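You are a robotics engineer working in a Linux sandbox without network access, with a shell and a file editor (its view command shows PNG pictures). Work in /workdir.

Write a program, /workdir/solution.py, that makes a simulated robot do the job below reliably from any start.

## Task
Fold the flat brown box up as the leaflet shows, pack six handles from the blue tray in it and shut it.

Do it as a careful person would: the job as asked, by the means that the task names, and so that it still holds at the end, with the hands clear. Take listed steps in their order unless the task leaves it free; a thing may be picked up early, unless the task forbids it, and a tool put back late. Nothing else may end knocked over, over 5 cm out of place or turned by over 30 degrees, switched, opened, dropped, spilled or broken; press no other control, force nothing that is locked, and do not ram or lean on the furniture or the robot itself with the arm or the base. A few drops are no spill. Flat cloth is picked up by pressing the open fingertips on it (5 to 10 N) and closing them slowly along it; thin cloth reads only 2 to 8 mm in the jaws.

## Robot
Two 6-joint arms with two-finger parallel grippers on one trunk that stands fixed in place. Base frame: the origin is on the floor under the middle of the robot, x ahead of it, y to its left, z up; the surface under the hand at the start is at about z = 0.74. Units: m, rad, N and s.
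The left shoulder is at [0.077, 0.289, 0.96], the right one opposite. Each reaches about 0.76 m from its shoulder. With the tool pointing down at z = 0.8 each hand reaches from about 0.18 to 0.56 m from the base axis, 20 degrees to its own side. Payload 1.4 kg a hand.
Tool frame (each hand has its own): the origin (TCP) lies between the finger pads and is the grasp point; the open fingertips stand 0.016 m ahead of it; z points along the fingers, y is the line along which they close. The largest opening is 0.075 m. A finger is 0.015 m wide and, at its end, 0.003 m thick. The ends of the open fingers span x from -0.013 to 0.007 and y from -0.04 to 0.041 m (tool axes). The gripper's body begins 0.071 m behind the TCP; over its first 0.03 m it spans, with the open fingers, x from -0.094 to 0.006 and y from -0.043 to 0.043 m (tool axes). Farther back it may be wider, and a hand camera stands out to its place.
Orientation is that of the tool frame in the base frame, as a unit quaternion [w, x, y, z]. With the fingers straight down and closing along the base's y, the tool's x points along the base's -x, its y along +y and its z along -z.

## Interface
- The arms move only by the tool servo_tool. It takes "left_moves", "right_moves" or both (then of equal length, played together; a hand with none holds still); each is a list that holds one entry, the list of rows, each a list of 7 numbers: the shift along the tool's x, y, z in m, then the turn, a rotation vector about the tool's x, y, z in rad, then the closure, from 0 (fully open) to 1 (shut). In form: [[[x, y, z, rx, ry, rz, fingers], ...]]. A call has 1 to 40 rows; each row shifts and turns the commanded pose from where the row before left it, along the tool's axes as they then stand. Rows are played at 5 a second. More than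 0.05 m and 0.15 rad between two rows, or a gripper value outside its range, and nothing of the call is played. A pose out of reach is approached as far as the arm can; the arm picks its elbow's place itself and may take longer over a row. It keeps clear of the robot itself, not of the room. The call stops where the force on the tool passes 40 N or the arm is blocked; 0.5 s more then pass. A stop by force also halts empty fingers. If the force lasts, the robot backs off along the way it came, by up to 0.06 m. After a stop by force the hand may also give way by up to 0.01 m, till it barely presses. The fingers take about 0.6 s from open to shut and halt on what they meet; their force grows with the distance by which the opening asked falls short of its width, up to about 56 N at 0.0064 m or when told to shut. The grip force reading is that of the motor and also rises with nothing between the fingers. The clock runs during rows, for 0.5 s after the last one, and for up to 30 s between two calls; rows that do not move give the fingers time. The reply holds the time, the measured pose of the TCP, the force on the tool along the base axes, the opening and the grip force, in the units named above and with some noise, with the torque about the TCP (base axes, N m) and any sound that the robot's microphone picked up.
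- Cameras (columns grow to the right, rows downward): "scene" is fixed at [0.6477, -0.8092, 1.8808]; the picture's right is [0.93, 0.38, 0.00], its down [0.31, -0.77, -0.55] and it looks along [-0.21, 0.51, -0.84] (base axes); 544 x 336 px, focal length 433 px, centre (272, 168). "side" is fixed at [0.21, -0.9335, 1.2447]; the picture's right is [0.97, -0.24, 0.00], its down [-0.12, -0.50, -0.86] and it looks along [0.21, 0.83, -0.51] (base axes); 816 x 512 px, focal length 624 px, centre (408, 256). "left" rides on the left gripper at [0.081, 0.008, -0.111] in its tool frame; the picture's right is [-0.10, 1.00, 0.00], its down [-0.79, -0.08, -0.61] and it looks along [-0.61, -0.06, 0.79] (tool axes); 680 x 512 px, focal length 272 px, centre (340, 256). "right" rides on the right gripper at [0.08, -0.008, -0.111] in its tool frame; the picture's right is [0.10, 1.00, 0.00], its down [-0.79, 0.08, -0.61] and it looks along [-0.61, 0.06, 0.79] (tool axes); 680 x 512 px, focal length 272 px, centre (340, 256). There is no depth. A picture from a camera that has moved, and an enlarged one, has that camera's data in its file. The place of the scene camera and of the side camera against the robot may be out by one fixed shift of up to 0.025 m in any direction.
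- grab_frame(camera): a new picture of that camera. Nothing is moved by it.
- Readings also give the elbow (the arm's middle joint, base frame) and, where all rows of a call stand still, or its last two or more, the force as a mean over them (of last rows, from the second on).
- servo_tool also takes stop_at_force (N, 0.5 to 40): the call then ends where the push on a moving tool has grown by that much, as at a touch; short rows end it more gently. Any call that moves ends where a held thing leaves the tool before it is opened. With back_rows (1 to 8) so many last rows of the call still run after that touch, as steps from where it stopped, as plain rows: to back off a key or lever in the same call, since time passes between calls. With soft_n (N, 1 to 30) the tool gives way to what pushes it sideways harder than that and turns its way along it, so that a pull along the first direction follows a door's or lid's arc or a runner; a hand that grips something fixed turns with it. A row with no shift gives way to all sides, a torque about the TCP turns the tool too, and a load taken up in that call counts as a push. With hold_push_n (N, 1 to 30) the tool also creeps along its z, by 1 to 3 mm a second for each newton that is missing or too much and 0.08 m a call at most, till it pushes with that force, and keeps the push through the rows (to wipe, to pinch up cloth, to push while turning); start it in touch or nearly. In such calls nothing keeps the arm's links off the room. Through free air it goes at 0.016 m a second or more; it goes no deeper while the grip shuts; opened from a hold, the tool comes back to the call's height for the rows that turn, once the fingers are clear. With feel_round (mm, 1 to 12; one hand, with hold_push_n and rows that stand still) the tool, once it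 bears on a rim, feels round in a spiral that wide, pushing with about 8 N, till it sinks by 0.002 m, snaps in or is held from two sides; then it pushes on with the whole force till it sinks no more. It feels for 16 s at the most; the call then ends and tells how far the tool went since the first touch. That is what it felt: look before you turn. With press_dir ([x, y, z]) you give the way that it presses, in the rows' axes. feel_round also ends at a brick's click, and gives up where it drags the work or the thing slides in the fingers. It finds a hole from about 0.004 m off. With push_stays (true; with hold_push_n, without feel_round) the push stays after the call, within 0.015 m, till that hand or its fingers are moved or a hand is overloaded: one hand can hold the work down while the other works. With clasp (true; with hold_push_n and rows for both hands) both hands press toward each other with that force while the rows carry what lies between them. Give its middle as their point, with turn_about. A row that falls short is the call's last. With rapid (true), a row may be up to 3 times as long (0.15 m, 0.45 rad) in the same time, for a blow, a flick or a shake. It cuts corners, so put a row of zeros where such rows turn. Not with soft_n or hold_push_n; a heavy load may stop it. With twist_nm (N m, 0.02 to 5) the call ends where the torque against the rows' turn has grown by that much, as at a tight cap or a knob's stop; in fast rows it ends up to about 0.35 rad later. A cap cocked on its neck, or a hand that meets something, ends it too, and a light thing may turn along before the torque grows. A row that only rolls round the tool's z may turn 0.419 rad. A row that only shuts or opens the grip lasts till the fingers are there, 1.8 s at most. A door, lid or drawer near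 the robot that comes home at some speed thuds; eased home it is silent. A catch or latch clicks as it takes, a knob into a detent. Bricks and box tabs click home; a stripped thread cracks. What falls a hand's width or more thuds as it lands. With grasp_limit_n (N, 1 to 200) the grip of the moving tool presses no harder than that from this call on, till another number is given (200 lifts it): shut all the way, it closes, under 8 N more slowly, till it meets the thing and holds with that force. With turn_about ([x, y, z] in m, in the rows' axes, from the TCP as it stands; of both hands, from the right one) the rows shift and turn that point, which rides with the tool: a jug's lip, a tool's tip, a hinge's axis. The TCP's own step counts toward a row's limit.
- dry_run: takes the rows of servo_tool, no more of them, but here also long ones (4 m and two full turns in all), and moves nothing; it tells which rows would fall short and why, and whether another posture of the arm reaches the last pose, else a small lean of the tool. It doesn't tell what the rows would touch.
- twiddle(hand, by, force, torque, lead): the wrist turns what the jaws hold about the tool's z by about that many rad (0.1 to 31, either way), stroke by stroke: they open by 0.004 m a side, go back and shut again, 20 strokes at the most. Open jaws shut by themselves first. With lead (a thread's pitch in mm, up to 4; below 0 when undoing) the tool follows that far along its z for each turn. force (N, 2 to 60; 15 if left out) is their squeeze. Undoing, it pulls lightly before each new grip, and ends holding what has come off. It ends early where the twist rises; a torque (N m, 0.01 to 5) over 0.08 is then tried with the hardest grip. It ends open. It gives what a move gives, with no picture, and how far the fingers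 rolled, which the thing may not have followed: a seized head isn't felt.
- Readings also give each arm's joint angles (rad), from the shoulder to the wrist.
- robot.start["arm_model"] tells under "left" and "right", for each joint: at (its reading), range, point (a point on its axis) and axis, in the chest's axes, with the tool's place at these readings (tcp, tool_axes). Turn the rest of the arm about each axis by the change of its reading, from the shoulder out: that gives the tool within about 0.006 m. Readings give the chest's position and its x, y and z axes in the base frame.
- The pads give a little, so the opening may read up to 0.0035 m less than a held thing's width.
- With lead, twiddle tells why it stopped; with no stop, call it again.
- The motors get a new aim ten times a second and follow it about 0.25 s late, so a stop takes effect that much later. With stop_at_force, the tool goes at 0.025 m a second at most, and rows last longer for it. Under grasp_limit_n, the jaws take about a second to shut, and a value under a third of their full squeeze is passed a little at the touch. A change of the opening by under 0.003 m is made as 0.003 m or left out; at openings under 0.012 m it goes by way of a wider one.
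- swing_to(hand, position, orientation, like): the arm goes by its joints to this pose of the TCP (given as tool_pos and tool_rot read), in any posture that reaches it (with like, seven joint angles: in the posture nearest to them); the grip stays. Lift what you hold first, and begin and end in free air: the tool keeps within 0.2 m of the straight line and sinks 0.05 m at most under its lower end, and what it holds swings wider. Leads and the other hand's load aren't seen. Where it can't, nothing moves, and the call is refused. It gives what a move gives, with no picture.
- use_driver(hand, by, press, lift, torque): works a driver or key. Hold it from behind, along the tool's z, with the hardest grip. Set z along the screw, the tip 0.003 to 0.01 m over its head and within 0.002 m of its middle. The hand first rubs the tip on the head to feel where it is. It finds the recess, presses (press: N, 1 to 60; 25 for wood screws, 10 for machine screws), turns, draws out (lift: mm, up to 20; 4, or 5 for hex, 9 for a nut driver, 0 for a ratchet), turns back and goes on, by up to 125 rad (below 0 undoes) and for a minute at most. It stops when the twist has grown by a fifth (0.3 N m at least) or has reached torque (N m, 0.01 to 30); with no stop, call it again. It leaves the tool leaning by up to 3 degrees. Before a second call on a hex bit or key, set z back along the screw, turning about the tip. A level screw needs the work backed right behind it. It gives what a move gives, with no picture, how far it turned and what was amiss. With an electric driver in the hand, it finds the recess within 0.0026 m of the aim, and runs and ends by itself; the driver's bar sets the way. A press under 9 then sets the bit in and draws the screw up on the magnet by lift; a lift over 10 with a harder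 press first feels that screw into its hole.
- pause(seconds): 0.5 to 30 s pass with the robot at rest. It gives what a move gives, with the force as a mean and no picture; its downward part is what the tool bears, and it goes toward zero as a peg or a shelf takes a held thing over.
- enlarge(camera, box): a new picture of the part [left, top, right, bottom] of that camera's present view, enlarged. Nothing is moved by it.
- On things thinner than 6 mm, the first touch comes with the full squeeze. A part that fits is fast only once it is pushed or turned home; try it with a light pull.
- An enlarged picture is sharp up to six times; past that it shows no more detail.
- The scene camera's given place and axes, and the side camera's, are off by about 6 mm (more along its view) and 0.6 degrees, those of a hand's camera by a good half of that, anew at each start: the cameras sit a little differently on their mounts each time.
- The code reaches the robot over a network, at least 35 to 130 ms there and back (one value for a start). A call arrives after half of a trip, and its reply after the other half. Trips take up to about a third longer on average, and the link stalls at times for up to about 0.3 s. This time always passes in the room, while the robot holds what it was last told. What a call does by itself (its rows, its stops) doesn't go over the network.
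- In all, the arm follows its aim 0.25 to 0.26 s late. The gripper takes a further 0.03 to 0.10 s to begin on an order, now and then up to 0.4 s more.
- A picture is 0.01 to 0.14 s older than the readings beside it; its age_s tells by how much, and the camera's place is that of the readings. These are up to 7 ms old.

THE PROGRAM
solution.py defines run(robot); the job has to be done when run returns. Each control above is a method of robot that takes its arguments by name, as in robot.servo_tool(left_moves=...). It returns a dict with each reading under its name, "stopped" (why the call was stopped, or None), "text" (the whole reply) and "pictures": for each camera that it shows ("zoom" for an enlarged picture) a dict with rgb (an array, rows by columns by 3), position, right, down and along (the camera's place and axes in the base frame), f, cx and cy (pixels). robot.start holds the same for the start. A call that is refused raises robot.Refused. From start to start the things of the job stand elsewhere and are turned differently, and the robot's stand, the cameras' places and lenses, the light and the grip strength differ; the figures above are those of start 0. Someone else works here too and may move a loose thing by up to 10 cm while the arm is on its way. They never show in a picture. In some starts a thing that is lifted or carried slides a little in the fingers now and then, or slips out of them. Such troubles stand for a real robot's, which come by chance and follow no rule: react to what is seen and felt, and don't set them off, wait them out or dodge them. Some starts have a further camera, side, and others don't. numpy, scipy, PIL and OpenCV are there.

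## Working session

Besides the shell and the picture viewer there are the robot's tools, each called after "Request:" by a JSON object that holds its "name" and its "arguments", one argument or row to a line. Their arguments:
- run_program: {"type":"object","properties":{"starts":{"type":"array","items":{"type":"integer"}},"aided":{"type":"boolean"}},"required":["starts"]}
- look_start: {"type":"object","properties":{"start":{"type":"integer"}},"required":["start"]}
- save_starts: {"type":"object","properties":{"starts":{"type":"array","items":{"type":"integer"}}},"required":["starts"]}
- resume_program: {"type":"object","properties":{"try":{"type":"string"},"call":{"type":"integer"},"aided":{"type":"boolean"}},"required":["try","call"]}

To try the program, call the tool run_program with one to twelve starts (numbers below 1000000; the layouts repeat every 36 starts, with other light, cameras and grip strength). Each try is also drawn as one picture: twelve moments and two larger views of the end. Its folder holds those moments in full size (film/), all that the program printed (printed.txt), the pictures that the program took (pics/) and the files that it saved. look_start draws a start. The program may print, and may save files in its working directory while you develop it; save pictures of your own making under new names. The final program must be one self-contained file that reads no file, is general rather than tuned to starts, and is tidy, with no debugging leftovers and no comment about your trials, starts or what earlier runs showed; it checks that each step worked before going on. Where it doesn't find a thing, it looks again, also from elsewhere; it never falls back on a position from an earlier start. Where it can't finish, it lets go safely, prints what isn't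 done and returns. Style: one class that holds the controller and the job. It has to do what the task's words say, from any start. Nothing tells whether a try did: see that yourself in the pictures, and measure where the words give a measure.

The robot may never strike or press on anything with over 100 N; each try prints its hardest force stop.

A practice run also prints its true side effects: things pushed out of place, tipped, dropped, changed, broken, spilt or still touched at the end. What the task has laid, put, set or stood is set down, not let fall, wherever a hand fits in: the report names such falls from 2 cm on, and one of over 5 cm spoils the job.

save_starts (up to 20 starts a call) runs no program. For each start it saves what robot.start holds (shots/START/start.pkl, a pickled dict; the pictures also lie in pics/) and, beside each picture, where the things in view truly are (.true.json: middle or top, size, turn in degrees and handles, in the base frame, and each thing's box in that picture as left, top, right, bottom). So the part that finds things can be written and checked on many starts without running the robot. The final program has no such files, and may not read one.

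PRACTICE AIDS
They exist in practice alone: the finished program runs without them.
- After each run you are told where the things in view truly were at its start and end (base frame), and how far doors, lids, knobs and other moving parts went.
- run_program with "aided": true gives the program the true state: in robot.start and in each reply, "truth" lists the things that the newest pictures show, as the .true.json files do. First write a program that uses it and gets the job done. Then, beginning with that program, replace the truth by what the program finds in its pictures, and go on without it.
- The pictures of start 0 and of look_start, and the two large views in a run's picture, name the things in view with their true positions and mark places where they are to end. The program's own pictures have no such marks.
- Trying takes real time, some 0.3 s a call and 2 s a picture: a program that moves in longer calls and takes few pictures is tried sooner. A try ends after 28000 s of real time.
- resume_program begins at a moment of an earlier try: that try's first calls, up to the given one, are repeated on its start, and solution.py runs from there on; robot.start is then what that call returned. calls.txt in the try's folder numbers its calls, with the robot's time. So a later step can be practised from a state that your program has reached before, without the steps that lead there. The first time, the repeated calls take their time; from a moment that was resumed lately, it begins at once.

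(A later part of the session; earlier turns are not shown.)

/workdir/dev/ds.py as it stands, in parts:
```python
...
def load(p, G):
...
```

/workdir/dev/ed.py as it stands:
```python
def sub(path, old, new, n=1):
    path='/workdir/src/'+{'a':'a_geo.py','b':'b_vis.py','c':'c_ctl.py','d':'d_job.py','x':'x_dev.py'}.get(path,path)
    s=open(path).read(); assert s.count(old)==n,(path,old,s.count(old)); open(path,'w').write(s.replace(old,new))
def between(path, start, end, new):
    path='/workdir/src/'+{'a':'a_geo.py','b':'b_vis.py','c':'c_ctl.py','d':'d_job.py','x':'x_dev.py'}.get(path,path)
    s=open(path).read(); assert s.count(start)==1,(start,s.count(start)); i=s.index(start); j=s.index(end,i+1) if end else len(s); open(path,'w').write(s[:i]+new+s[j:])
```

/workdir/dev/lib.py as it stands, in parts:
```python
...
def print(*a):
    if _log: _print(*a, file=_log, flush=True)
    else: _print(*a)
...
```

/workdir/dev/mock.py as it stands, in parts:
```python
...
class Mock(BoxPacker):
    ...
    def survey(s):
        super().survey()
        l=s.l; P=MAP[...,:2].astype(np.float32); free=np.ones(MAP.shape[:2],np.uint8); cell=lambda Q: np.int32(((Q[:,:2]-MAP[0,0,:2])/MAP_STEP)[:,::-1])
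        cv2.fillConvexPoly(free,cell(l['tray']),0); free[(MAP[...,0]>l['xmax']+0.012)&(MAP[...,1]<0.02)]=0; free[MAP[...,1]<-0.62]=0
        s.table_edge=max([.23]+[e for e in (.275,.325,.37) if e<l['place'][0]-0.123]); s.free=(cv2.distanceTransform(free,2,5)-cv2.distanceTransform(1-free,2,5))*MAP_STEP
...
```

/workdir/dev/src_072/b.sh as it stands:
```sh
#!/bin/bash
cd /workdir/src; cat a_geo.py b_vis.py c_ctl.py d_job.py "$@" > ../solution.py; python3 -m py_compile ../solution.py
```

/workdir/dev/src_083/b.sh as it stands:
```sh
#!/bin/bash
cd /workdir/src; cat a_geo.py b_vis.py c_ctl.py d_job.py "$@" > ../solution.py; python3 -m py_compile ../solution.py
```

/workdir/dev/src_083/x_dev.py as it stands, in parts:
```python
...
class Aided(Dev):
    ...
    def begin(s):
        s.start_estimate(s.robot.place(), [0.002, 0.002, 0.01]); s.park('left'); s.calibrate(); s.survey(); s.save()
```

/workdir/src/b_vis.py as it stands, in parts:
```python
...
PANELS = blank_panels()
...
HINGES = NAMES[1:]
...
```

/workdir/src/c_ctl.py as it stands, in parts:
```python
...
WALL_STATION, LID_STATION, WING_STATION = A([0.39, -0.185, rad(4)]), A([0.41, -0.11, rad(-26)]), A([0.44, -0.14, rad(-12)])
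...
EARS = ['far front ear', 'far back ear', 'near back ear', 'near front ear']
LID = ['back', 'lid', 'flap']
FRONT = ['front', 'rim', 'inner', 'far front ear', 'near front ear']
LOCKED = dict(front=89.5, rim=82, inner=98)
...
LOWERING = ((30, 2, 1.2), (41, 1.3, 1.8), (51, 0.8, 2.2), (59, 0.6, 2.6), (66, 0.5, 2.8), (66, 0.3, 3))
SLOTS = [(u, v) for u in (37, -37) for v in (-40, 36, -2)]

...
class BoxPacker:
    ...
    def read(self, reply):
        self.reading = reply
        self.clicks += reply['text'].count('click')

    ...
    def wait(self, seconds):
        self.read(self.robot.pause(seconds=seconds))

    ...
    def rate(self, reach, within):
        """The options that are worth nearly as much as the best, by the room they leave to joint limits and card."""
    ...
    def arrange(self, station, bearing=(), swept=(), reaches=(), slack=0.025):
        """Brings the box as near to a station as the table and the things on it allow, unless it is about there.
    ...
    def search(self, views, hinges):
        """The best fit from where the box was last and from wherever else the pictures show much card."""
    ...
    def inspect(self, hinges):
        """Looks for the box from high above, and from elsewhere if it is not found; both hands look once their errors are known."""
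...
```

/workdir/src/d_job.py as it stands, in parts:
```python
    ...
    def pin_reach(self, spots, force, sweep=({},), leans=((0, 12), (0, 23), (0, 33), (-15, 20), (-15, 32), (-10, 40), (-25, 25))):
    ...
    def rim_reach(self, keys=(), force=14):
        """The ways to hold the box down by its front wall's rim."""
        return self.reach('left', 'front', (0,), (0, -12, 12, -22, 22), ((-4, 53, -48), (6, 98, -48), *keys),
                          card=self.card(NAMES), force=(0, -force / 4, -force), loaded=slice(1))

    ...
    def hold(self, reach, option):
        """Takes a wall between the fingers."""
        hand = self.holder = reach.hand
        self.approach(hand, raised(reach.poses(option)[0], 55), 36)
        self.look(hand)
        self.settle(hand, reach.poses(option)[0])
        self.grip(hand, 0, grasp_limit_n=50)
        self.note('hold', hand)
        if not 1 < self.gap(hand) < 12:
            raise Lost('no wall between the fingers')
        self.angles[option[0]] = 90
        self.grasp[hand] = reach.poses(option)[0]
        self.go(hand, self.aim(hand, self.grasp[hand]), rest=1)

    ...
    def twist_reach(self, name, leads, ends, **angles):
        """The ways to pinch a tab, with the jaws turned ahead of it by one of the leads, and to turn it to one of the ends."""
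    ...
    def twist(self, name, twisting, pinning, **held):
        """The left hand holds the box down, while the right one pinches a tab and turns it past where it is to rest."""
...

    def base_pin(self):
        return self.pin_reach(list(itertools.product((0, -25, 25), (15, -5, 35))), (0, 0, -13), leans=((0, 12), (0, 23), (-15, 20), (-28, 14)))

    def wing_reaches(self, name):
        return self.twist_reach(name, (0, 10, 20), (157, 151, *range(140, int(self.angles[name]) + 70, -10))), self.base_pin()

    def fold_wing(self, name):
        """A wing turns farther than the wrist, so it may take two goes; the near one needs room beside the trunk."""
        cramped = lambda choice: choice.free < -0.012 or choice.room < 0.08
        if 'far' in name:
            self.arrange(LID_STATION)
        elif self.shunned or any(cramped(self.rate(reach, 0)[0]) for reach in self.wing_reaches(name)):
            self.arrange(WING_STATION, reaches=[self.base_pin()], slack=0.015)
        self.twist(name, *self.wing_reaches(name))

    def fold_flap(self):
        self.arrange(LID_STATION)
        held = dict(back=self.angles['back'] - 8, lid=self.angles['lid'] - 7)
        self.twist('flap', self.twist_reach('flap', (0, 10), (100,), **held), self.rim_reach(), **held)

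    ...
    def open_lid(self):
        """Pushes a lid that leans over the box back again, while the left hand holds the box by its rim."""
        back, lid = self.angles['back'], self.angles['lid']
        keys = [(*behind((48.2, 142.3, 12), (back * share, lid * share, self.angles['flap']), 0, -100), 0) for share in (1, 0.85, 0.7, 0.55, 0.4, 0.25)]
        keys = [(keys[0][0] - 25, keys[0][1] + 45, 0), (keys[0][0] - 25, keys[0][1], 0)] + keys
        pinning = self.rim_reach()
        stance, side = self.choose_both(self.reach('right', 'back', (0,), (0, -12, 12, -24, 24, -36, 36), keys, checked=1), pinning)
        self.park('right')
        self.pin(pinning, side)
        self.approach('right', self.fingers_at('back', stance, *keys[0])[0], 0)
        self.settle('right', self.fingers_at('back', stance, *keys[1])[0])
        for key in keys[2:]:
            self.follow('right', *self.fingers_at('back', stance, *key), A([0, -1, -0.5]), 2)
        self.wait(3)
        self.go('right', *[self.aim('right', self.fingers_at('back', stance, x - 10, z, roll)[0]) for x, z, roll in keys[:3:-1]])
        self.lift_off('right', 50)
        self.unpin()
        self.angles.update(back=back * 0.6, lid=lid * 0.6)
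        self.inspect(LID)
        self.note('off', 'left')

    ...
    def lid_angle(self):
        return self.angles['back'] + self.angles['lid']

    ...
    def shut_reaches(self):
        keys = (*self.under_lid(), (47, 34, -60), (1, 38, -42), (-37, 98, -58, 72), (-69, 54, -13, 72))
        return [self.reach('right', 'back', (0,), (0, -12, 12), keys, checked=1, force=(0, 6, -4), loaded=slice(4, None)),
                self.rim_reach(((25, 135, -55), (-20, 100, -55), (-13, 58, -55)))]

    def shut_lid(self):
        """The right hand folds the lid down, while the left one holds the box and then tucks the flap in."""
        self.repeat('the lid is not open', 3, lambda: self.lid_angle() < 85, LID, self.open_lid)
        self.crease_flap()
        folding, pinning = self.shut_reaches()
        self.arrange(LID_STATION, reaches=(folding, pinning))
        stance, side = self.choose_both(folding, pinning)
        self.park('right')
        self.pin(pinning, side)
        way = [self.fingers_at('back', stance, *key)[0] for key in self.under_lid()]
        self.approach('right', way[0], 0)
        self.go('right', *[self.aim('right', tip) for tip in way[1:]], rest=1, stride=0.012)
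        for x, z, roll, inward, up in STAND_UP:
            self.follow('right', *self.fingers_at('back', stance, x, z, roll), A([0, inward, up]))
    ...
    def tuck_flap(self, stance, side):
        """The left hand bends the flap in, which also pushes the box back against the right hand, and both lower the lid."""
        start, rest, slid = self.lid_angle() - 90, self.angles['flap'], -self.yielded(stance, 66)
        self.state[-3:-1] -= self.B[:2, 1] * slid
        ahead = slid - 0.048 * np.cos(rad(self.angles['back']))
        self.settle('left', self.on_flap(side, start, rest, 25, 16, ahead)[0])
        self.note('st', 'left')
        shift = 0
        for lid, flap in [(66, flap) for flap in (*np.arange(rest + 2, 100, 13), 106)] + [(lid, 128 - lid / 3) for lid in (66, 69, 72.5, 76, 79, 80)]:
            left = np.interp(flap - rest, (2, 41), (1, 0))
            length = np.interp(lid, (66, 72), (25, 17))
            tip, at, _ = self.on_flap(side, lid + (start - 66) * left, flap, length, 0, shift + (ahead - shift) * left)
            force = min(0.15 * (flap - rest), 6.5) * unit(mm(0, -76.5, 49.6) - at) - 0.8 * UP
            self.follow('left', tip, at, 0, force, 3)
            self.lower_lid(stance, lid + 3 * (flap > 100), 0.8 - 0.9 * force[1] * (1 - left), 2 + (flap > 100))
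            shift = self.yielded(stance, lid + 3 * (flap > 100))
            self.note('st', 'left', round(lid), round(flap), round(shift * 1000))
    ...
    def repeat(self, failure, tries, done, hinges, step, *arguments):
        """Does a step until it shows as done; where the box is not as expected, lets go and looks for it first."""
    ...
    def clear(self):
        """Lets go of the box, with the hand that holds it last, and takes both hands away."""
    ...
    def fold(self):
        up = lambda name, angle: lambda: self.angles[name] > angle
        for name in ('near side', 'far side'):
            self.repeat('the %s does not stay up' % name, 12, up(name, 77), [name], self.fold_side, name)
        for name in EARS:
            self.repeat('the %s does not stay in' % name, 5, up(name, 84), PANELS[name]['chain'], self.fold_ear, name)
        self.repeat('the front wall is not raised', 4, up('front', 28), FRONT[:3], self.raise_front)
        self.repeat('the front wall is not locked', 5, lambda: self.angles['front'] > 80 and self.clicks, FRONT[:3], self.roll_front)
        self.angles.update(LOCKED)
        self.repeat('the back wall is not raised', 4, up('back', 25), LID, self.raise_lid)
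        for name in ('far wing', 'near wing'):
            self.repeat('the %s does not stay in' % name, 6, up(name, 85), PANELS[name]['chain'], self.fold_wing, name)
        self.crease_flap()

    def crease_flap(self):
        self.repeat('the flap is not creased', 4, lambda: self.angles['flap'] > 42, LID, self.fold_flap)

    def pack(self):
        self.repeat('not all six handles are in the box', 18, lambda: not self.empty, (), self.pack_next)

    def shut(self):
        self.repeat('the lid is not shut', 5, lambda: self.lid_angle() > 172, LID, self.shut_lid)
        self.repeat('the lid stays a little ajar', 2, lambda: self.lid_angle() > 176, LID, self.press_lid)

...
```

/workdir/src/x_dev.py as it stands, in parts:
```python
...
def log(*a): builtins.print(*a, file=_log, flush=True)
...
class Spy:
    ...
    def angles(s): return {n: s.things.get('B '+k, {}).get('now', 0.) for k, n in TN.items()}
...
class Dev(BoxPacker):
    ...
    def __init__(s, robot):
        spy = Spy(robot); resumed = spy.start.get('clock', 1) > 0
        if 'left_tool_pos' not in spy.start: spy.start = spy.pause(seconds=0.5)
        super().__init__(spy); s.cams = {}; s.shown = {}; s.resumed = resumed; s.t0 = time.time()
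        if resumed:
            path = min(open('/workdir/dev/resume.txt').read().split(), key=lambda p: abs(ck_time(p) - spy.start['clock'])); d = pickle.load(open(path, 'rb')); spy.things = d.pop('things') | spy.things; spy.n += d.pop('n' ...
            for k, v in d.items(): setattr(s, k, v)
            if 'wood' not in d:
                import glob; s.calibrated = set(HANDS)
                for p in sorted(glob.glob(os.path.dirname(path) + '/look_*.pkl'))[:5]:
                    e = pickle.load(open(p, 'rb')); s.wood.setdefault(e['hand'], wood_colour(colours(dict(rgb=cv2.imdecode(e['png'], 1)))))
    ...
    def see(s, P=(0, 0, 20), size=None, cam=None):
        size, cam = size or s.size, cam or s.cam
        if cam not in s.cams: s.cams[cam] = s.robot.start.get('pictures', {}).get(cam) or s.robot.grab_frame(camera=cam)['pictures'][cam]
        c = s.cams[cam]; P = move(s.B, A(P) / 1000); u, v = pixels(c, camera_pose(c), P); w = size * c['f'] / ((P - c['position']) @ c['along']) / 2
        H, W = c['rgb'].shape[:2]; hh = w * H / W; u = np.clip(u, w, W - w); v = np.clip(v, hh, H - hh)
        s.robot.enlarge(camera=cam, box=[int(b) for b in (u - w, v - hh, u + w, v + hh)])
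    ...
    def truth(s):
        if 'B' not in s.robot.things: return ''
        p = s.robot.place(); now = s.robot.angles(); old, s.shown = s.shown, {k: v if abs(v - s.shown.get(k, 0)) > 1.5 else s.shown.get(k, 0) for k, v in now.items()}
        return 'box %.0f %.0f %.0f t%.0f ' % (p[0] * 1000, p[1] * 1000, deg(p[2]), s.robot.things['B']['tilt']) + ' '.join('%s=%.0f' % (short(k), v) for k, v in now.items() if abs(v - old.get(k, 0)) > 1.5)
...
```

View /tmp/m.png

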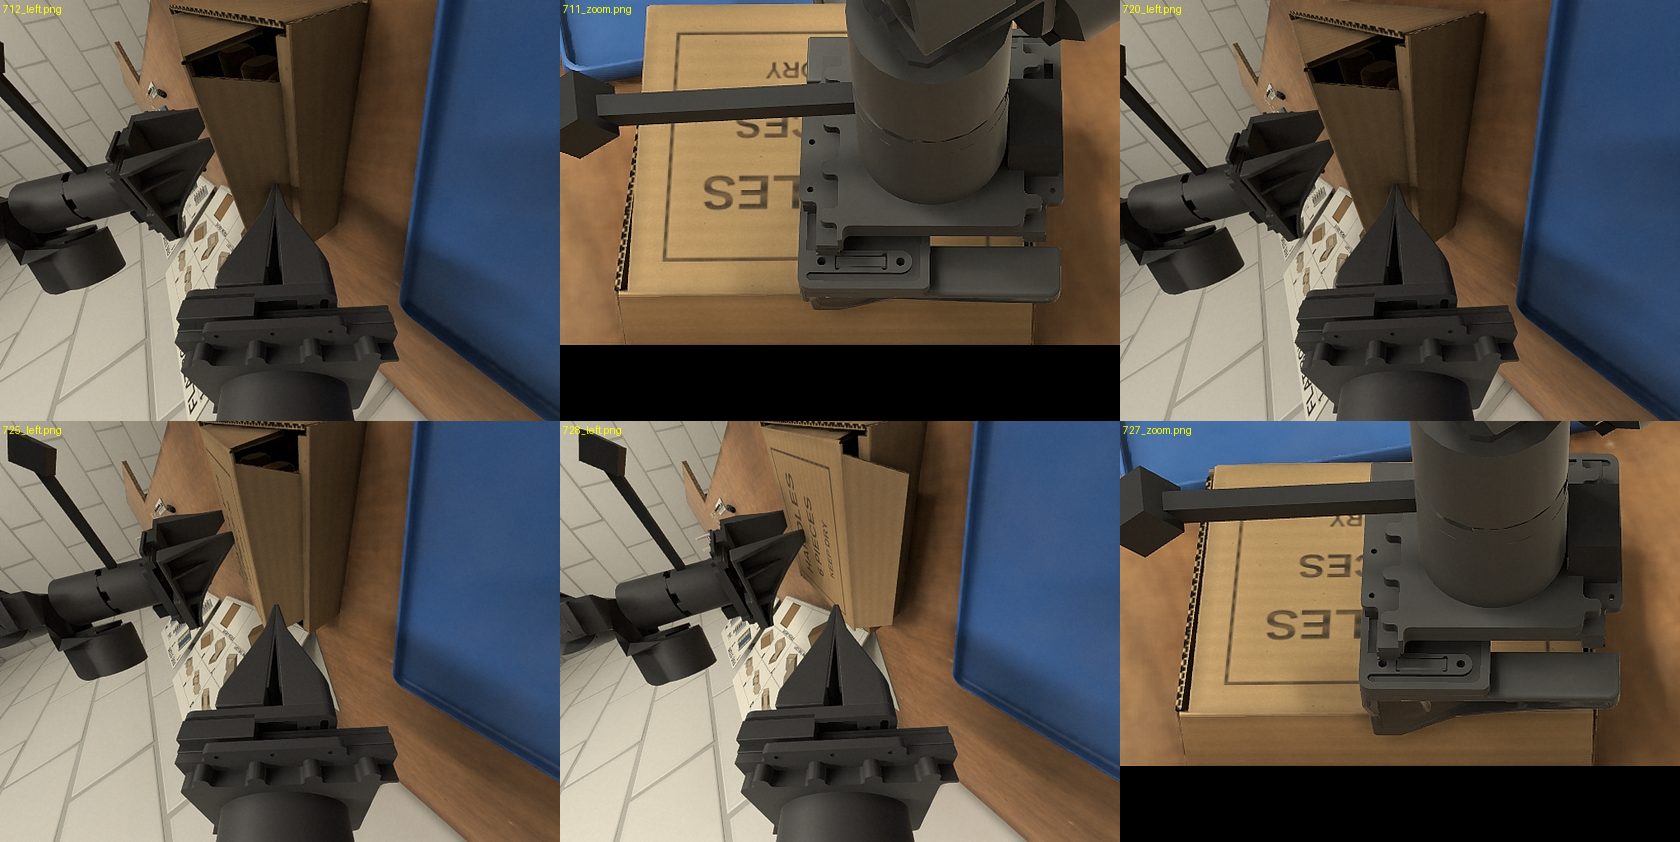

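```bash
cd /workdir; for f in $(grep -l " dv .* yaw" runs/*/log.txt); do echo $f; grep -E " l \[.*lid=(6[5-9]|7[0-9]|8[0-2]) " $f | cut -c1-70 | tail -9; done | tail -60; for f in runs/11[2-5]_start*/log.txt; do echo -n "${f:5:12} "; grep -E "^st +r #[0-9]+ [0-9]+ [0-9]+ -?[0-9]+ \[" $f | head -1 | awk '{printf "%s %s %s |", $4,$5,$6}'; grep -E "^st +l #[0-9]+ (69|72|76|79) 10[0-9] " $f | head -4 | sed -E 's/.*#[0-9]+ ([0-9]+) [0-9]+ (-?[0-9]+) \[-?[0-9]+ ([0-9]+) ([0-9]+)\] F -?[0-9]+ (-?[0-9]+).*/s\2 \3,\4 F\5|/' | tr '\n' ' '; echo; done
```

```text
runs/097_start10/log.txt
658 l [56 88] dv 4 yaw -22 t 0 back=88 lid=65 flap=95 fw~88 nw~88 
662 l [55 80] dv 5 yaw -22 t 0 back=89 lid=65 flap=104 fw~88 nw~88 [-3
664 l [55 78] dv 5 yaw -22 t 0 back=89 lid=65 flap=104 fw~88 nw~88 
666 l [57 72] dv 5 yaw -22 t 0 back=91 lid=66 flap=105 fw~88 nw~88 
668 l [59 63] dv 5 yaw -22 t 0 back=91 lid=69 flap=103 fw~88 nw~88 
670 l [61 57] dv 5 yaw -22 t 0 back=91 lid=72 flap=100 fw~88 nw~88 
672 l [61 55] dv 5 yaw -21 t 0 back=91 lid=76 flap=100 fw~88 nw~88 [-3
675 l [63 55] dv 5 yaw -21 t 0 back=87 lid=81 flap=93 fw~88 nw~88 
677 l [102 98] dv 5 yaw -21 t 0 back=86 lid=82 flap=92 fw~88 nw~88 
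runs/100_start10/log.txt
669 l [56 80] dv 5 yaw -24 t 0 back=91 lid=66 flap=106 fw~88 nw~88 
671 l [60 70] dv 5 yaw -24 t 0 back=91 lid=69 flap=101 fw~88 nw~88 
673 l [62 63] dv 5 yaw -24 t 0 back=91 lid=72 flap=99 fw~88 nw~88 
675 l [62 61] dv 5 yaw -24 t 0 back=91 lid=76 flap=99 fw~88 nw~88 
678 l [64 60] dv 5 yaw -24 t 0 back=88 lid=79 flap=95 fw~88 nw~88 
680 l [101 94] dv 5 yaw -24 t 0 back=86 lid=82 flap=92 fw~88 nw~88 
runs/116_start43/log.txt
641 l [55 84] dv 4 yaw -21 t 0 back=88 lid=65 flap=100 fw~88 nw~88 fs~
643 l [55 83] dv 4 yaw -21 t 0 back=88 lid=66 flap=102 fw~88 nw~88 fs~
645 l [56 81] dv 4 yaw -21 t 0 back=88 lid=66 flap=102 fw~88 nw~88 fs~
647 l [59 79] dv 4 yaw -21 t 0 back=89 lid=69 flap=98 fw~88 nw~88 fs~8
649 l [62 72] dv 5 yaw -21 t 0 back=88 lid=73 flap=92 fw~88 nw~88 fs~8
651 l [63 65] dv 5 yaw -21 t 0 back=89 lid=74 flap=92 fw~88 nw~88 fs~8
654 l [64 61] dv 5 yaw -21 t 0 back=91 lid=73 flap=94 fw~88 nw~88 fs~8
657 l [68 60] dv 5 yaw -21 t 0 back=91 lid=73 flap=94 fw~88 nw~88 fs~8
659 l [101 99] dv 5 yaw -21 t 0 back=87 lid=76 flap=88 fw~88 nw~88 fs~
112_start10/ 
113_start4/l 
114_start10/ 
115_start38/ 
115_start39/ 90 62 -3 |s4 60,80 F2| s5 62,77 F3| s5 66,71 F2| s6 67,62 F2| 
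115_start40/ 90 62 -6 |s6 60,84 F2| s7 63,82 F2| s7 66,70 F2| s8 67,67 F2| 
115_start41/ 91 60 -3 |s5 60,80 F2| s5 61,78 F2| s5 64,71 F3| s5 66,64 F3| 
115_start43/ 89 62 -4 |s4 61,81 F3| s5 63,78 F3| s5 66,72 F3| s5 68,65 F3| 
115_start46/ 89 64 -1 |s5 58,79 F2| s5 62,78 F3| s5 64,71 F3| s5 65,61 F2| 
115_start47/ 
115_start49/ 90 65 -2 |s4 61,81 F3| s4 63,76 F3| s4 66,70 F3| s4 66,63 F3| 
115_start51/ 90 63 -4 |s4 59,81 F3| s5 62,80 F2| s5 65,73 F2| s5 66,64 F2| 
115_start52/ 89 64 -4 |s2 59,82 F3| s3 62,79 F3| s4 65,72 F3| s4 66,65 F4| 
115_start53/ 90 63 -1 |s5 60,78 F3| s5 63,77 F3| s4 65,72 F2| s3 66,64 F3| 
115_start54/ 89 65 -1 |s3 59,79 F2| s4 62,77 F2| s4 64,72 F2| s4 66,63 F2| 
```

```bash
cd /workdir; cat > dev/sw.py <<'EOF'
import pickle,glob,re,sys
for d in sorted(glob.glob('runs/1[01][0-9]_start*')):
    cks=sorted(glob.glob(d+'/ck_*.pkl'),key=lambda p:int(re.search(r'ck_(\d+)',p)[1]))
    if len(cks)<20: continue
    out=[];last=None
    car=[int(m) for m in re.findall(r'#(\d+) carried',open(d+'/log.txt').read())]
    for p in cks:
        e=pickle.load(open(p,'rb')); t=e['things']
        if not e['clicks']: lock=e['n']; continue
        v=tuple(round(t.get('B '+k,{}).get('now',0),1) for k in ('left side','right side'))
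        if last is None or max(abs(a-b) for a,b in zip(v,last))>0.45: out.append('%d:%s/%s'%(e['n'],*v)); last=v
    print(d[5:],'carries',[c for c in car if c>lock+50],*out)
EOF
python3 dev/sw.py; for f in runs/115_start*/log.txt; do echo -n "${f:5:12} "; grep -A5 -E "^st +l #[0-9]+ 80 101" $f | grep -E "^st +r" | head -4 | sed -E 's/.*\|-?[0-9]+ (-?[0-9]+) ([0-9]+)\] F -?[0-9]+ -?[0-9]+ (-?[0-9]+).*/\1,\2 F\3|/' | tr '\n' ' '; echo; done
```

```text
115_start39 carries [439, 507, 620] 335:88.7/88.7 401:90.5/88.8 461:91.3/88.8 531:91.2/89.5
115_start40 carries [] 322:88.7/88.7
115_start41 carries [560] 307:88.8/88.8 577:91.0/88.8
115_start43 carries [719, 806, 891, 953] 310:88.7/88.7 376:89.5/88.9 758:88.7/88.9
115_start46 carries [] 308:88.8/88.8 376:90.9/88.8
115_start49 carries [] 337:88.8/88.8
115_start51 carries [] 359:88.8/88.8
115_start52 carries [] 335:88.8/88.8 398:89.8/88.9
115_start53 carries [] 376:88.8/88.7
115_start54 carries [] 330:88.8/88.8 396:89.5/88.8
115_start38/ 
115_start39/ -22,60 F4| -22,54 F3| -22,50 F1| -22,50 F2| 
115_start40/ -22,60 F3| -22,55 F2| -21,51 F4| -21,51 F3| 
115_start41/ -23,60 F4| -23,55 F3| -22,51 F3| -22,51 F2| 
115_start43/ -21,63 F8| -22,63 F11| -18,63 F13| -18,63 F13| 
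115_start46/ -24,58 F2| -23,54 F2| -22,51 F3| -22,51 F2| 
115_start47/ 
115_start49/ -23,58 F3| -22,52 F2| -21,51 F3| -21,50 F3| 
115_start51/ -23,60 F3| -22,54 F2| -22,52 F2| -21,51 F3| 
115_start52/ -23,59 F2| -21,56 F3| -22,51 F3| -22,51 F3| 
115_start53/ -23,58 F4| -22,55 F2| -21,50 F4| -21,51 F4| 
115_start54/ -23,59 F4| -23,53 F3| -23,52 F4| -22,50 F3| 
```

```bash
cd /workdir; python3 - <<'EOF'
import sys; sys.path.insert(0,'/workdir/dev')
from ed import *
sub('c', "LID = ['back', 'lid', 'flap']\n", "LID, WINGS = ['back', 'lid', 'flap'], ['far wing', 'near wing']\n")
sub('c', "SLOTS = [", "# Tucking the flap in: the lid's and the flap's angle; the flap is bent in farthest while its edge passes the rim.\nTUCKING = ((66, 106), (66, 108), (68.5, 112), (72, 117), (76, 114), (79, 106), (80, 103))\nSLOTS = [")
sub('d', "[(66, flap) for flap in (*np.arange(rest + 2, 100, 13), 106)] + [(lid, 128 - lid / 3) for lid in (66, 69, 72.5, 76, 79, 80)]:", "(*[(66, flap) for flap in np.arange(rest + 2, 100, 13)], *TUCKING):")
sub('d', "        self.angles[option[0]] = 90\n", "        self.angles[option[0]] = 88.5 if self.clicks and 'side' in option[0] else 90  # a side wall that leans in would catch a wing\n")
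between('d', "    def base_pin(self):", "    def fold_flap(self):", '''    def wing_reaches(self, name):
        """Twisting a wing, and holding the box down meanwhile: by its base as long as it is empty."""
        spots, leans = list(itertools.product((0, -25, 25), (15, -5, 35))), ((0, 12), (0, 23), (-15, 20), (-28, 14))
        return [self.twist_reach(name, (0, 10, 20), (157, 151, *range(140, int(self.angles[name]) + 70, -10))),
                self.pin_reach(spots, (0, 0, -13), leans=leans) if self.empty == SLOTS else self.rim_reach()]

    def fold_wing(self, name):
        """A wing turns farther than the wrist, so it may take two goes; the near one needs room beside the trunk."""
        cramped = lambda choice: choice.free < -0.012 or choice.room < 0.08
        if 'far' in name:
            self.arrange(LID_STATION)
        elif self.shunned or any(cramped(self.rate(reach, 0)[0]) for reach in self.wing_reaches(name)):
            self.arrange(WING_STATION, reaches=self.wing_reaches(name)[1:], slack=0.015)
        self.twist(name, *self.wing_reaches(name))

''')
sub('d', "        self.angles.update(back=back * 0.6, lid=lid * 0.6)\n        self.inspect(LID)", "        self.angles.update(back=back * 0.6, lid=lid * 0.6)\n        self.inspect(LID + WINGS)")
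sub('d', "        self.crease_flap()\n        folding, pinning = self.shut_reaches()\n        self.arrange(LID_STATION, reaches=(folding, pinning))", "        self.crease_lid(82)\n        folding, pinning = self.shut_reaches()\n        self.arrange(LID_STATION, reaches=(folding, pinning), slack=0.05)")
between('d', "        for name in ('far wing', 'near wing'):\n            self.repeat(", "    def pack(self):", '''        self.crease_lid(85)

    def crease_lid(self, least):
        for name in WINGS:
            self.repeat('the %s does not stay in' % name, 6, lambda: self.angles[name] > least, PANELS[name]['chain'], self.fold_wing, name)
        self.repeat('the flap is not creased', 4, lambda: self.angles['flap'] > 42, LID, self.fold_flap)

''')
sub('d', "lambda: self.lid_angle() > 172, LID, self.shut_lid)", "lambda: self.lid_angle() > 172, LID + WINGS, self.shut_lid)")
EOF
sed -n 232,266p src/d_job.py; grep -n "base_pin\|crease_flap" src/*.py; sed -i 's/if spy.n > 652: d.see(.*$/spy.grab_frame(camera="left"); spy.n -= 1/; /if spy.n > 654 and hand/d' src/e17.py; bash src/b.sh x_dev.py e17.py
```

```text
        pivot, shaft = move(parent, PANELS[name]['point']), parent[:3, :3] @ PANELS[name]['axis']
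        flat = {grasp: self.pinch(name, grasp, 0, **angles) for grasp in itertools.product(points, (1, -1), leans)}
        return Reach('right', list(itertools.product(flat, leads, ends)), poses,
                     lambda option: abs(option[0][2] - leans[0]) / 400 + option[1] / 120 + np.interp(ends[0] - option[2], (0, 7, 17, 77), (0, 0.1, 0.4, 0.7)),
                     self.card([name], **angles), None, (0, 0, -12 * (name in EARS)), slice(1, None), 0.001)

    def twist(self, name, twisting, pinning, **held):
        """The left hand holds the box down, while the right one pinches a tab and turns it past where it is to rest."""
        (grasp, lead, end), spot = self.choose_both(twisting, pinning)
        start = self.angles[name] + lead
        at = lambda angle, **angles: self.pinch(name, grasp, angle, **angles)
        before = lambda back: pose(at(self.angles[name])[:3, 3], at(start)[:3, :3]) @ pose(mm(0, 0, -back))
        self.park('left')
        self.approach('right', before(50), 36)
        self.pin(pinning, spot)
        self.look('right')
        self.settle('right', before(30))
        self.settle('right', before(0))
        self.grip('right', 0, grasp_limit_n=40)
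        self.note('pinch', 'right', name)
        pinched, rest = self.gap('right') > 1, self.angles[name]
        if pinched:
            bent = lambda angle: {hinge: np.interp(angle, [start, start + 40], [self.angles[hinge], held[hinge]]) for hinge in held}
            turn = lambda a, b, step: [self.aim('right', at(angle, **bent(angle)), twisting.force) for angle in np.r_[a:b:step, b]]
            self.go('right', *turn(start, end, 7.5))
            self.wait(5)
            self.note('over', 'right', name)
            rest = max(rest, 0.64 * (end - 13))
            self.go('right', *turn(end, max(rest, start), -8), self.aim('right', at(max(rest, start))), rest=1)
        self.grip('right', 25)
        self.go('right', *[self.toward('right', self.tip('right') @ pose(mm(0, 0, -back))) for back in (6, 25, 45)], rest=1)
        self.angles[name] = rest
        self.unpin()
        self.look('right', [name])
        self.angles[name] = min(self.angles[name], rest if pinched else np.inf)
```

Request:
{"name": "resume_program", "arguments": {
  "try": "115_start43",
  "call": 630,
  "aided": true
}}

```text
start 43: the program ran to its end; ended at 1637 s after 66 calls; force stops 0; side effects: none; picture: runs/117_start43/film.png
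truly, at the start (base frame, m): flat brown box middle [0.405, -0.168, 0.741], turned -167.0 degrees; handle middle [0.383, 0.147, 0.757], turned 82.0 degrees; flat brown box inside top [0.405, -0.169, 0.743], turned -167.0 degrees; handle middle [0.552, 0.128, 0.757], turned 78.0 degrees; handle middle [0.468, 0.137, 0.757], turned 89.0 degrees; handle middle [0.544, 0.056, 0.757], turned 88.0 degrees; handle middle [0.459, 0.066, 0.757], turned 81.0 degrees; handle middle [0.375, 0.076, 0.757], turned 92.0 degrees; flat brown box right front ear middle [0.274, -0.092, 0.741], turned to -0.0 degrees (shut 90.0, open 0.0); flat brown box right side middle [0.297, -0.192, 0.741], turned to -0.0 degrees (shut 90.0, open 0.0); flat brown box front wall middle [0.382, -0.069, 0.741], turned to -0.0 degrees (shut 90.0, open 0.0); flat brown box wall top middle [0.376, -0.043, 0.741], turned to -0.0 degrees (shut 90.0, open 0.0); flat brown box inner wall middle [0.37, -0.016, 0.741], turned to 0.0 degrees (shut 90.0, open 0.0); flat brown box right back ear middle [0.319, -0.29, 0.741], turned to 0.0 degrees (shut 90.0, open 0.0); flat brown box left front ear middle [0.49, -0.043, 0.741], turned to -0.0 degrees (shut 90.0, open 0.0); flat brown box back wall middle [0.427, -0.266, 0.741], turned to -0.0 degrees (shut 90.0, open 0.0)
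truly, at the end (base frame, m): flat brown box middle [0.416, -0.107, 0.741], turned 160.0 degrees; handle middle [0.47, -0.089, 0.756], turned 70.0 degrees; handle middle [0.456, -0.127, 0.756], turned 67.0 degrees; handle middle [0.403, -0.066, 0.756], turned 70.0 degrees; flat brown box wall top middle [0.442, -0.038, 0.79], turned to 82.0 degrees (shut 90.0, open 0.0); blue tray middle [0.463, 0.102, 0.746], turned 84.0 degrees; flat brown box lid flap middle [0.439, -0.046, 0.775], turned to 88.5 degrees (shut 90.0, open 0.0); flat brown box front wall middle [0.443, -0.035, 0.766], turned to 89.4 degrees (shut 90.0, open 0.0); flat brown box inner wall middle [0.441, -0.042, 0.767], turned to 97.0 degrees (shut 90.0, open 0.0); flat brown box left front ear middle [0.496, -0.058, 0.766], turned to 89.6 degrees (shut 90.0, open 0.0); flat brown box lid middle [0.414, -0.114, 0.792], turned to 90.7 degrees (shut 90.0, open 0.0); flat brown box right lid wing middle [0.338, -0.082, 0.774], turned to 88.1 degrees (shut 90.0, open 0.0); flat brown box right side middle [0.335, -0.077, 0.766], turned to 89.0 degrees (shut 90.0, open 0.0); flat brown box back wall middle [0.39, -0.18, 0.766], turned to 87.2 degrees (shut 90.0, open 0.0); flat brown box left back ear middle [0.447, -0.197, 0.766], turned to 89.4 degrees (shut 90.0, open 0.0); flat brown box left lid wing middle [0.493, -0.139, 0.774], turned to 87.7 degrees (shut 90.0, open 0.0)
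truly, parts that move: flat brown box right front ear turns from 90 (shut) to 0 (open) degrees: -0 at the start, -0 to 89.6 on the way, 89.6 at the end; flat brown box right side turns from 90 (shut) to 0 (open) degrees: -0 at the start, -0 to 89 on the way, 89 at the end; flat brown box front wall turns from 90 (shut) to 0 (open) degrees: -0 at the start, -0 to 89.5 on the way, 89.4 at the end; flat brown box wall top turns from 90 (shut) to 0 (open) degrees: -0 at the start, -0 to 82 on the way, 82 at the end; flat brown box inner wall turns from 90 (shut) to 0 (open) degrees: 0 at the start, 0 to 97 on the way, 97 at the end; flat brown box right back ear turns from 90 (shut) to 0 (open) degrees: 0 at the start, 0 to 91.7 on the way, 89.4 at the end; flat brown box left front ear turns from 90 (shut) to 0 (open) degrees: -0 at the start, -0 to 89.6 on the way, 89.6 at the end; flat brown box back wall turns from 90 (shut) to 0 (open) degrees: -0 at the start, -0 to 90.6 on the way, 87.2 at the end
```

```bash
cd /workdir; cut -c1-100 runs/117_start43/log.txt | head -26; cat > src/e18.py <<'EOF'
@guard
def run(robot):
    global TUCKING
    d = Dev(robot); d.quiet = ('planted', 'shut', 'follow', 'eased', 'st', 'save'); d.dump = False
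    good, TUCKING = TUCKING, ((66, 90), (69, 84), (72, 80))
    try:
        d.tuck_flap((0, -1, 0), (0, 1, -12)); TUCKING = good
        d.repeat('the lid is not open', 3, lambda: d.lid_angle() < 85, LID, d.open_lid)
        d.shunned['x'] = 0
        d.shunned.clear(); d.angles['far wing'] = 80; d.angles['near wing'] = 81
        d.shut()
    finally:
        d.clear(); d.wait(1); d.see(); log('END', d.truth())
EOF
bash src/b.sh x_dev.py e18.py
cat > /tmp/do.txt <<'EOF'
d.begin(); d.survey(); d.angles.update({k:89 for k in HINGES}); d.angles.update(LOCKED); d.clicks=2; d.empty=[]; r.low=2
for pl,ang in (((.417,-.104,-.35),(9,30)),((.41,-.13,-.45),(40,30)),((.44,-.14,-.3),(9,30))):
    d.state[-3:]=pl; d.angles.update(back=ang[0],lid=ang[1],flap=53); d.angles['far wing']=d.angles['near wing']=78; d.crease_lid(82); d.clear()
EOF
DO="$(cat /tmp/do.txt)" OMP_NUM_THREADS=1 timeout 200 python3 dev/mock.py "[7]" wing
```

```text
641 r [-79 40|-29 75] dv 6 yaw -20 t 0 back=87 lid=66 flap=97 fw~88 nw~88 fs~89 ns~89 inner=97 [-43,
642 l [54 85] dv 6 yaw -20 t 0 back=87 lid=66 flap=99 fw~88 nw~88 fs~89 ns~89 inner=97 
643 r [-79 40|-29 73] dv 6 yaw -20 t 0 back=87 lid=68 flap=99 fw~88 nw=88 fs~89 ns~89 inner=97 [-41,
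644 l [55 84] dv 6 yaw -20 t 0 back=87 lid=68 flap=100 fw~88 nw=88 fs~89 ns~89 inner=97 
645 r [-79 40|-28 73] dv 6 yaw -20 t 0 back=87 lid=68 flap=100 fw~88 nw=88 fs~89 ns~89 inner=97 
646 l [55 80] dv 6 yaw -20 t 0 back=87 lid=68 flap=101 fw~88 nw=88 fs~89 ns~89 inner=97 
647 r [-79 39|-27 71] dv 6 yaw -20 t 0 back=87 lid=70 flap=102 fw~88 nw=88 fs~89 ns~89 inner=97 
648 l [55 79] dv 6 yaw -20 t 0 back=87 lid=70 flap=102 fw~88 nw=88 fs~89 ns~89 inner=97 
649 r [-80 40|-26 68] dv 6 yaw -20 t 0 back=86 lid=75 flap=101 fw~88 nw=88 fs~89 ns~89 inner=97 
650 l [56 71] dv 6 yaw -20 t 0 back=86 lid=75 flap=99 fw~88 nw=88 fs~89 ns~89 inner=97 
651 r [-80 40|-24 64] dv 6 yaw -20 t 0 back=86 lid=79 flap=98 fw=88 nw=88 fs~89 ns~89 inner=97 [-42,
652 l [59 62] dv 6 yaw -20 t 0 back=86 lid=79 flap=95 fw=88 nw=88 fs=89 ns~89 inner=97 [-42, -4, 35]
653 r [-80 40|-23 62] dv 6 yaw -20 t 0 back=86 lid=81 flap=94 fw=88 nw=88 fs=89 ns~89 inner=97 
654 l [60 60] dv 6 yaw -20 t 0 back=86 lid=81 flap=93 fw=88 nw=88 fs=89 ns~89 inner=97 
655 r [-80 40|-23 61] dv 6 yaw -20 t 0 back=86 lid=82 flap=92 fw=88 nw=88 fs=89 ns~89 inner=97 
-- ck 655 real 88
656 r [-81 38|-24 61] dv 5 yaw -20 t 0 back=86 lid=82 flap=92 fw=88 nw=88 fs=89 ns~89 inner=97 [-41,
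657 l [64 60] dv 5 yaw -20 t 0 back=86 lid=82 flap=92 fw=88 nw=88 fs=89 ns~89 inner=97 
658 r [-84 39|-27 59] dv 5 yaw -20 t 0 back=86 lid=82 flap=92 fw=88 nw=88 fs=89 ns~89 inner=97 
659 l [101 101] dv 5 yaw -20 t 0 back=86 lid=82 flap=92 fw=88 nw=88 fs=89 ns=89 inner=97 [-41, 34]
660 r [-81 39|-26 56] dv 5 yaw -20 t 0 back=87 lid=86 flap=91 fw=88 nw=88 fs=89 ns=89 inner=97 [-5, 
661 r [-81 37|-25 51] dv 5 yaw -20 t 0 back=87 lid=90 flap=89 fw=88 nw=88 fs=89 ns=89 inner=97 
662 r [-82 38|-25 51] dv 5 yaw -20 t 0 back=87 lid=91 flap=89 fw=88 nw=88 fs=89 ns=89 inner=97 
-- ck 662 real 116
663 r [-87 42|-30 55] dv 5 yaw -20 t 0 back=87 lid=91 flap=88 fw=88 nw=88 fs=89 ns=89 inner=97 
   seen #670 l sh 0.91 good 136 moved 2 3 1 err 1 -2 -0.5 | back 87 lid 91 flap 87
7 [ 405. -168.   13.]
   fold_wing far wing arrange [ 417. -104.  -20.] [ 410. -110.  -26.]
   fold_wing far wing right ('near side', 0, 1, 0) room 0.69 free 13
   fold_wing far wing right (((107, -200), -1, 45), 0, 151) room 0.16 free 2 apart 182 share 1.00
   fold_wing far wing left (0, 1, -12) room 0.41 free 37 apart 182 share 1.00
   fold_wing near wing right (((-107, -200), -1, 45), 0, 151) room 0.39 free 2 apart 181 share 1.00
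   fold_wing near wing left (0, 1, -12) room 0.41 free 37 apart 181 share 1.00
   fold_wing far wing right (((107, -200), -1, 45), 20, 151) room 0.11 free 2 apart 65 share 1.00
   fold_wing far wing left (0, 1, -12) room 0.37 free 37 apart 65 share 1.00
   fold_wing near wing right (((-107, -200), -1, 45), 0, 151) room 0.09 free 2 apart 49 share 1.00
   fold_wing near wing left (0, 1, -12) room 0.37 free 37 apart 49 share 1.00
   fold_wing far wing arrange [ 440. -140.  -17.] [ 410. -110.  -26.]
   fold_wing far wing right ('near side', 0, 1, 0) room 0.73 free 13
   fold_wing far wing right (((107, -200), -1, 45), 0, 151) room 0.16 free 2 apart 182 share 1.00
   fold_wing far wing left (0, 1, -12) room 0.41 free 37 apart 182 share 1.00
   fold_wing near wing right (((-107, -200), -1, 45), 0, 151) room 0.39 free 2 apart 181 share 1.00
   fold_wing near wing left (0, 1, -12) room 0.41 free 37 apart 181 share 1.00
   calls 134 rows 1037 pics 46 19 s
```

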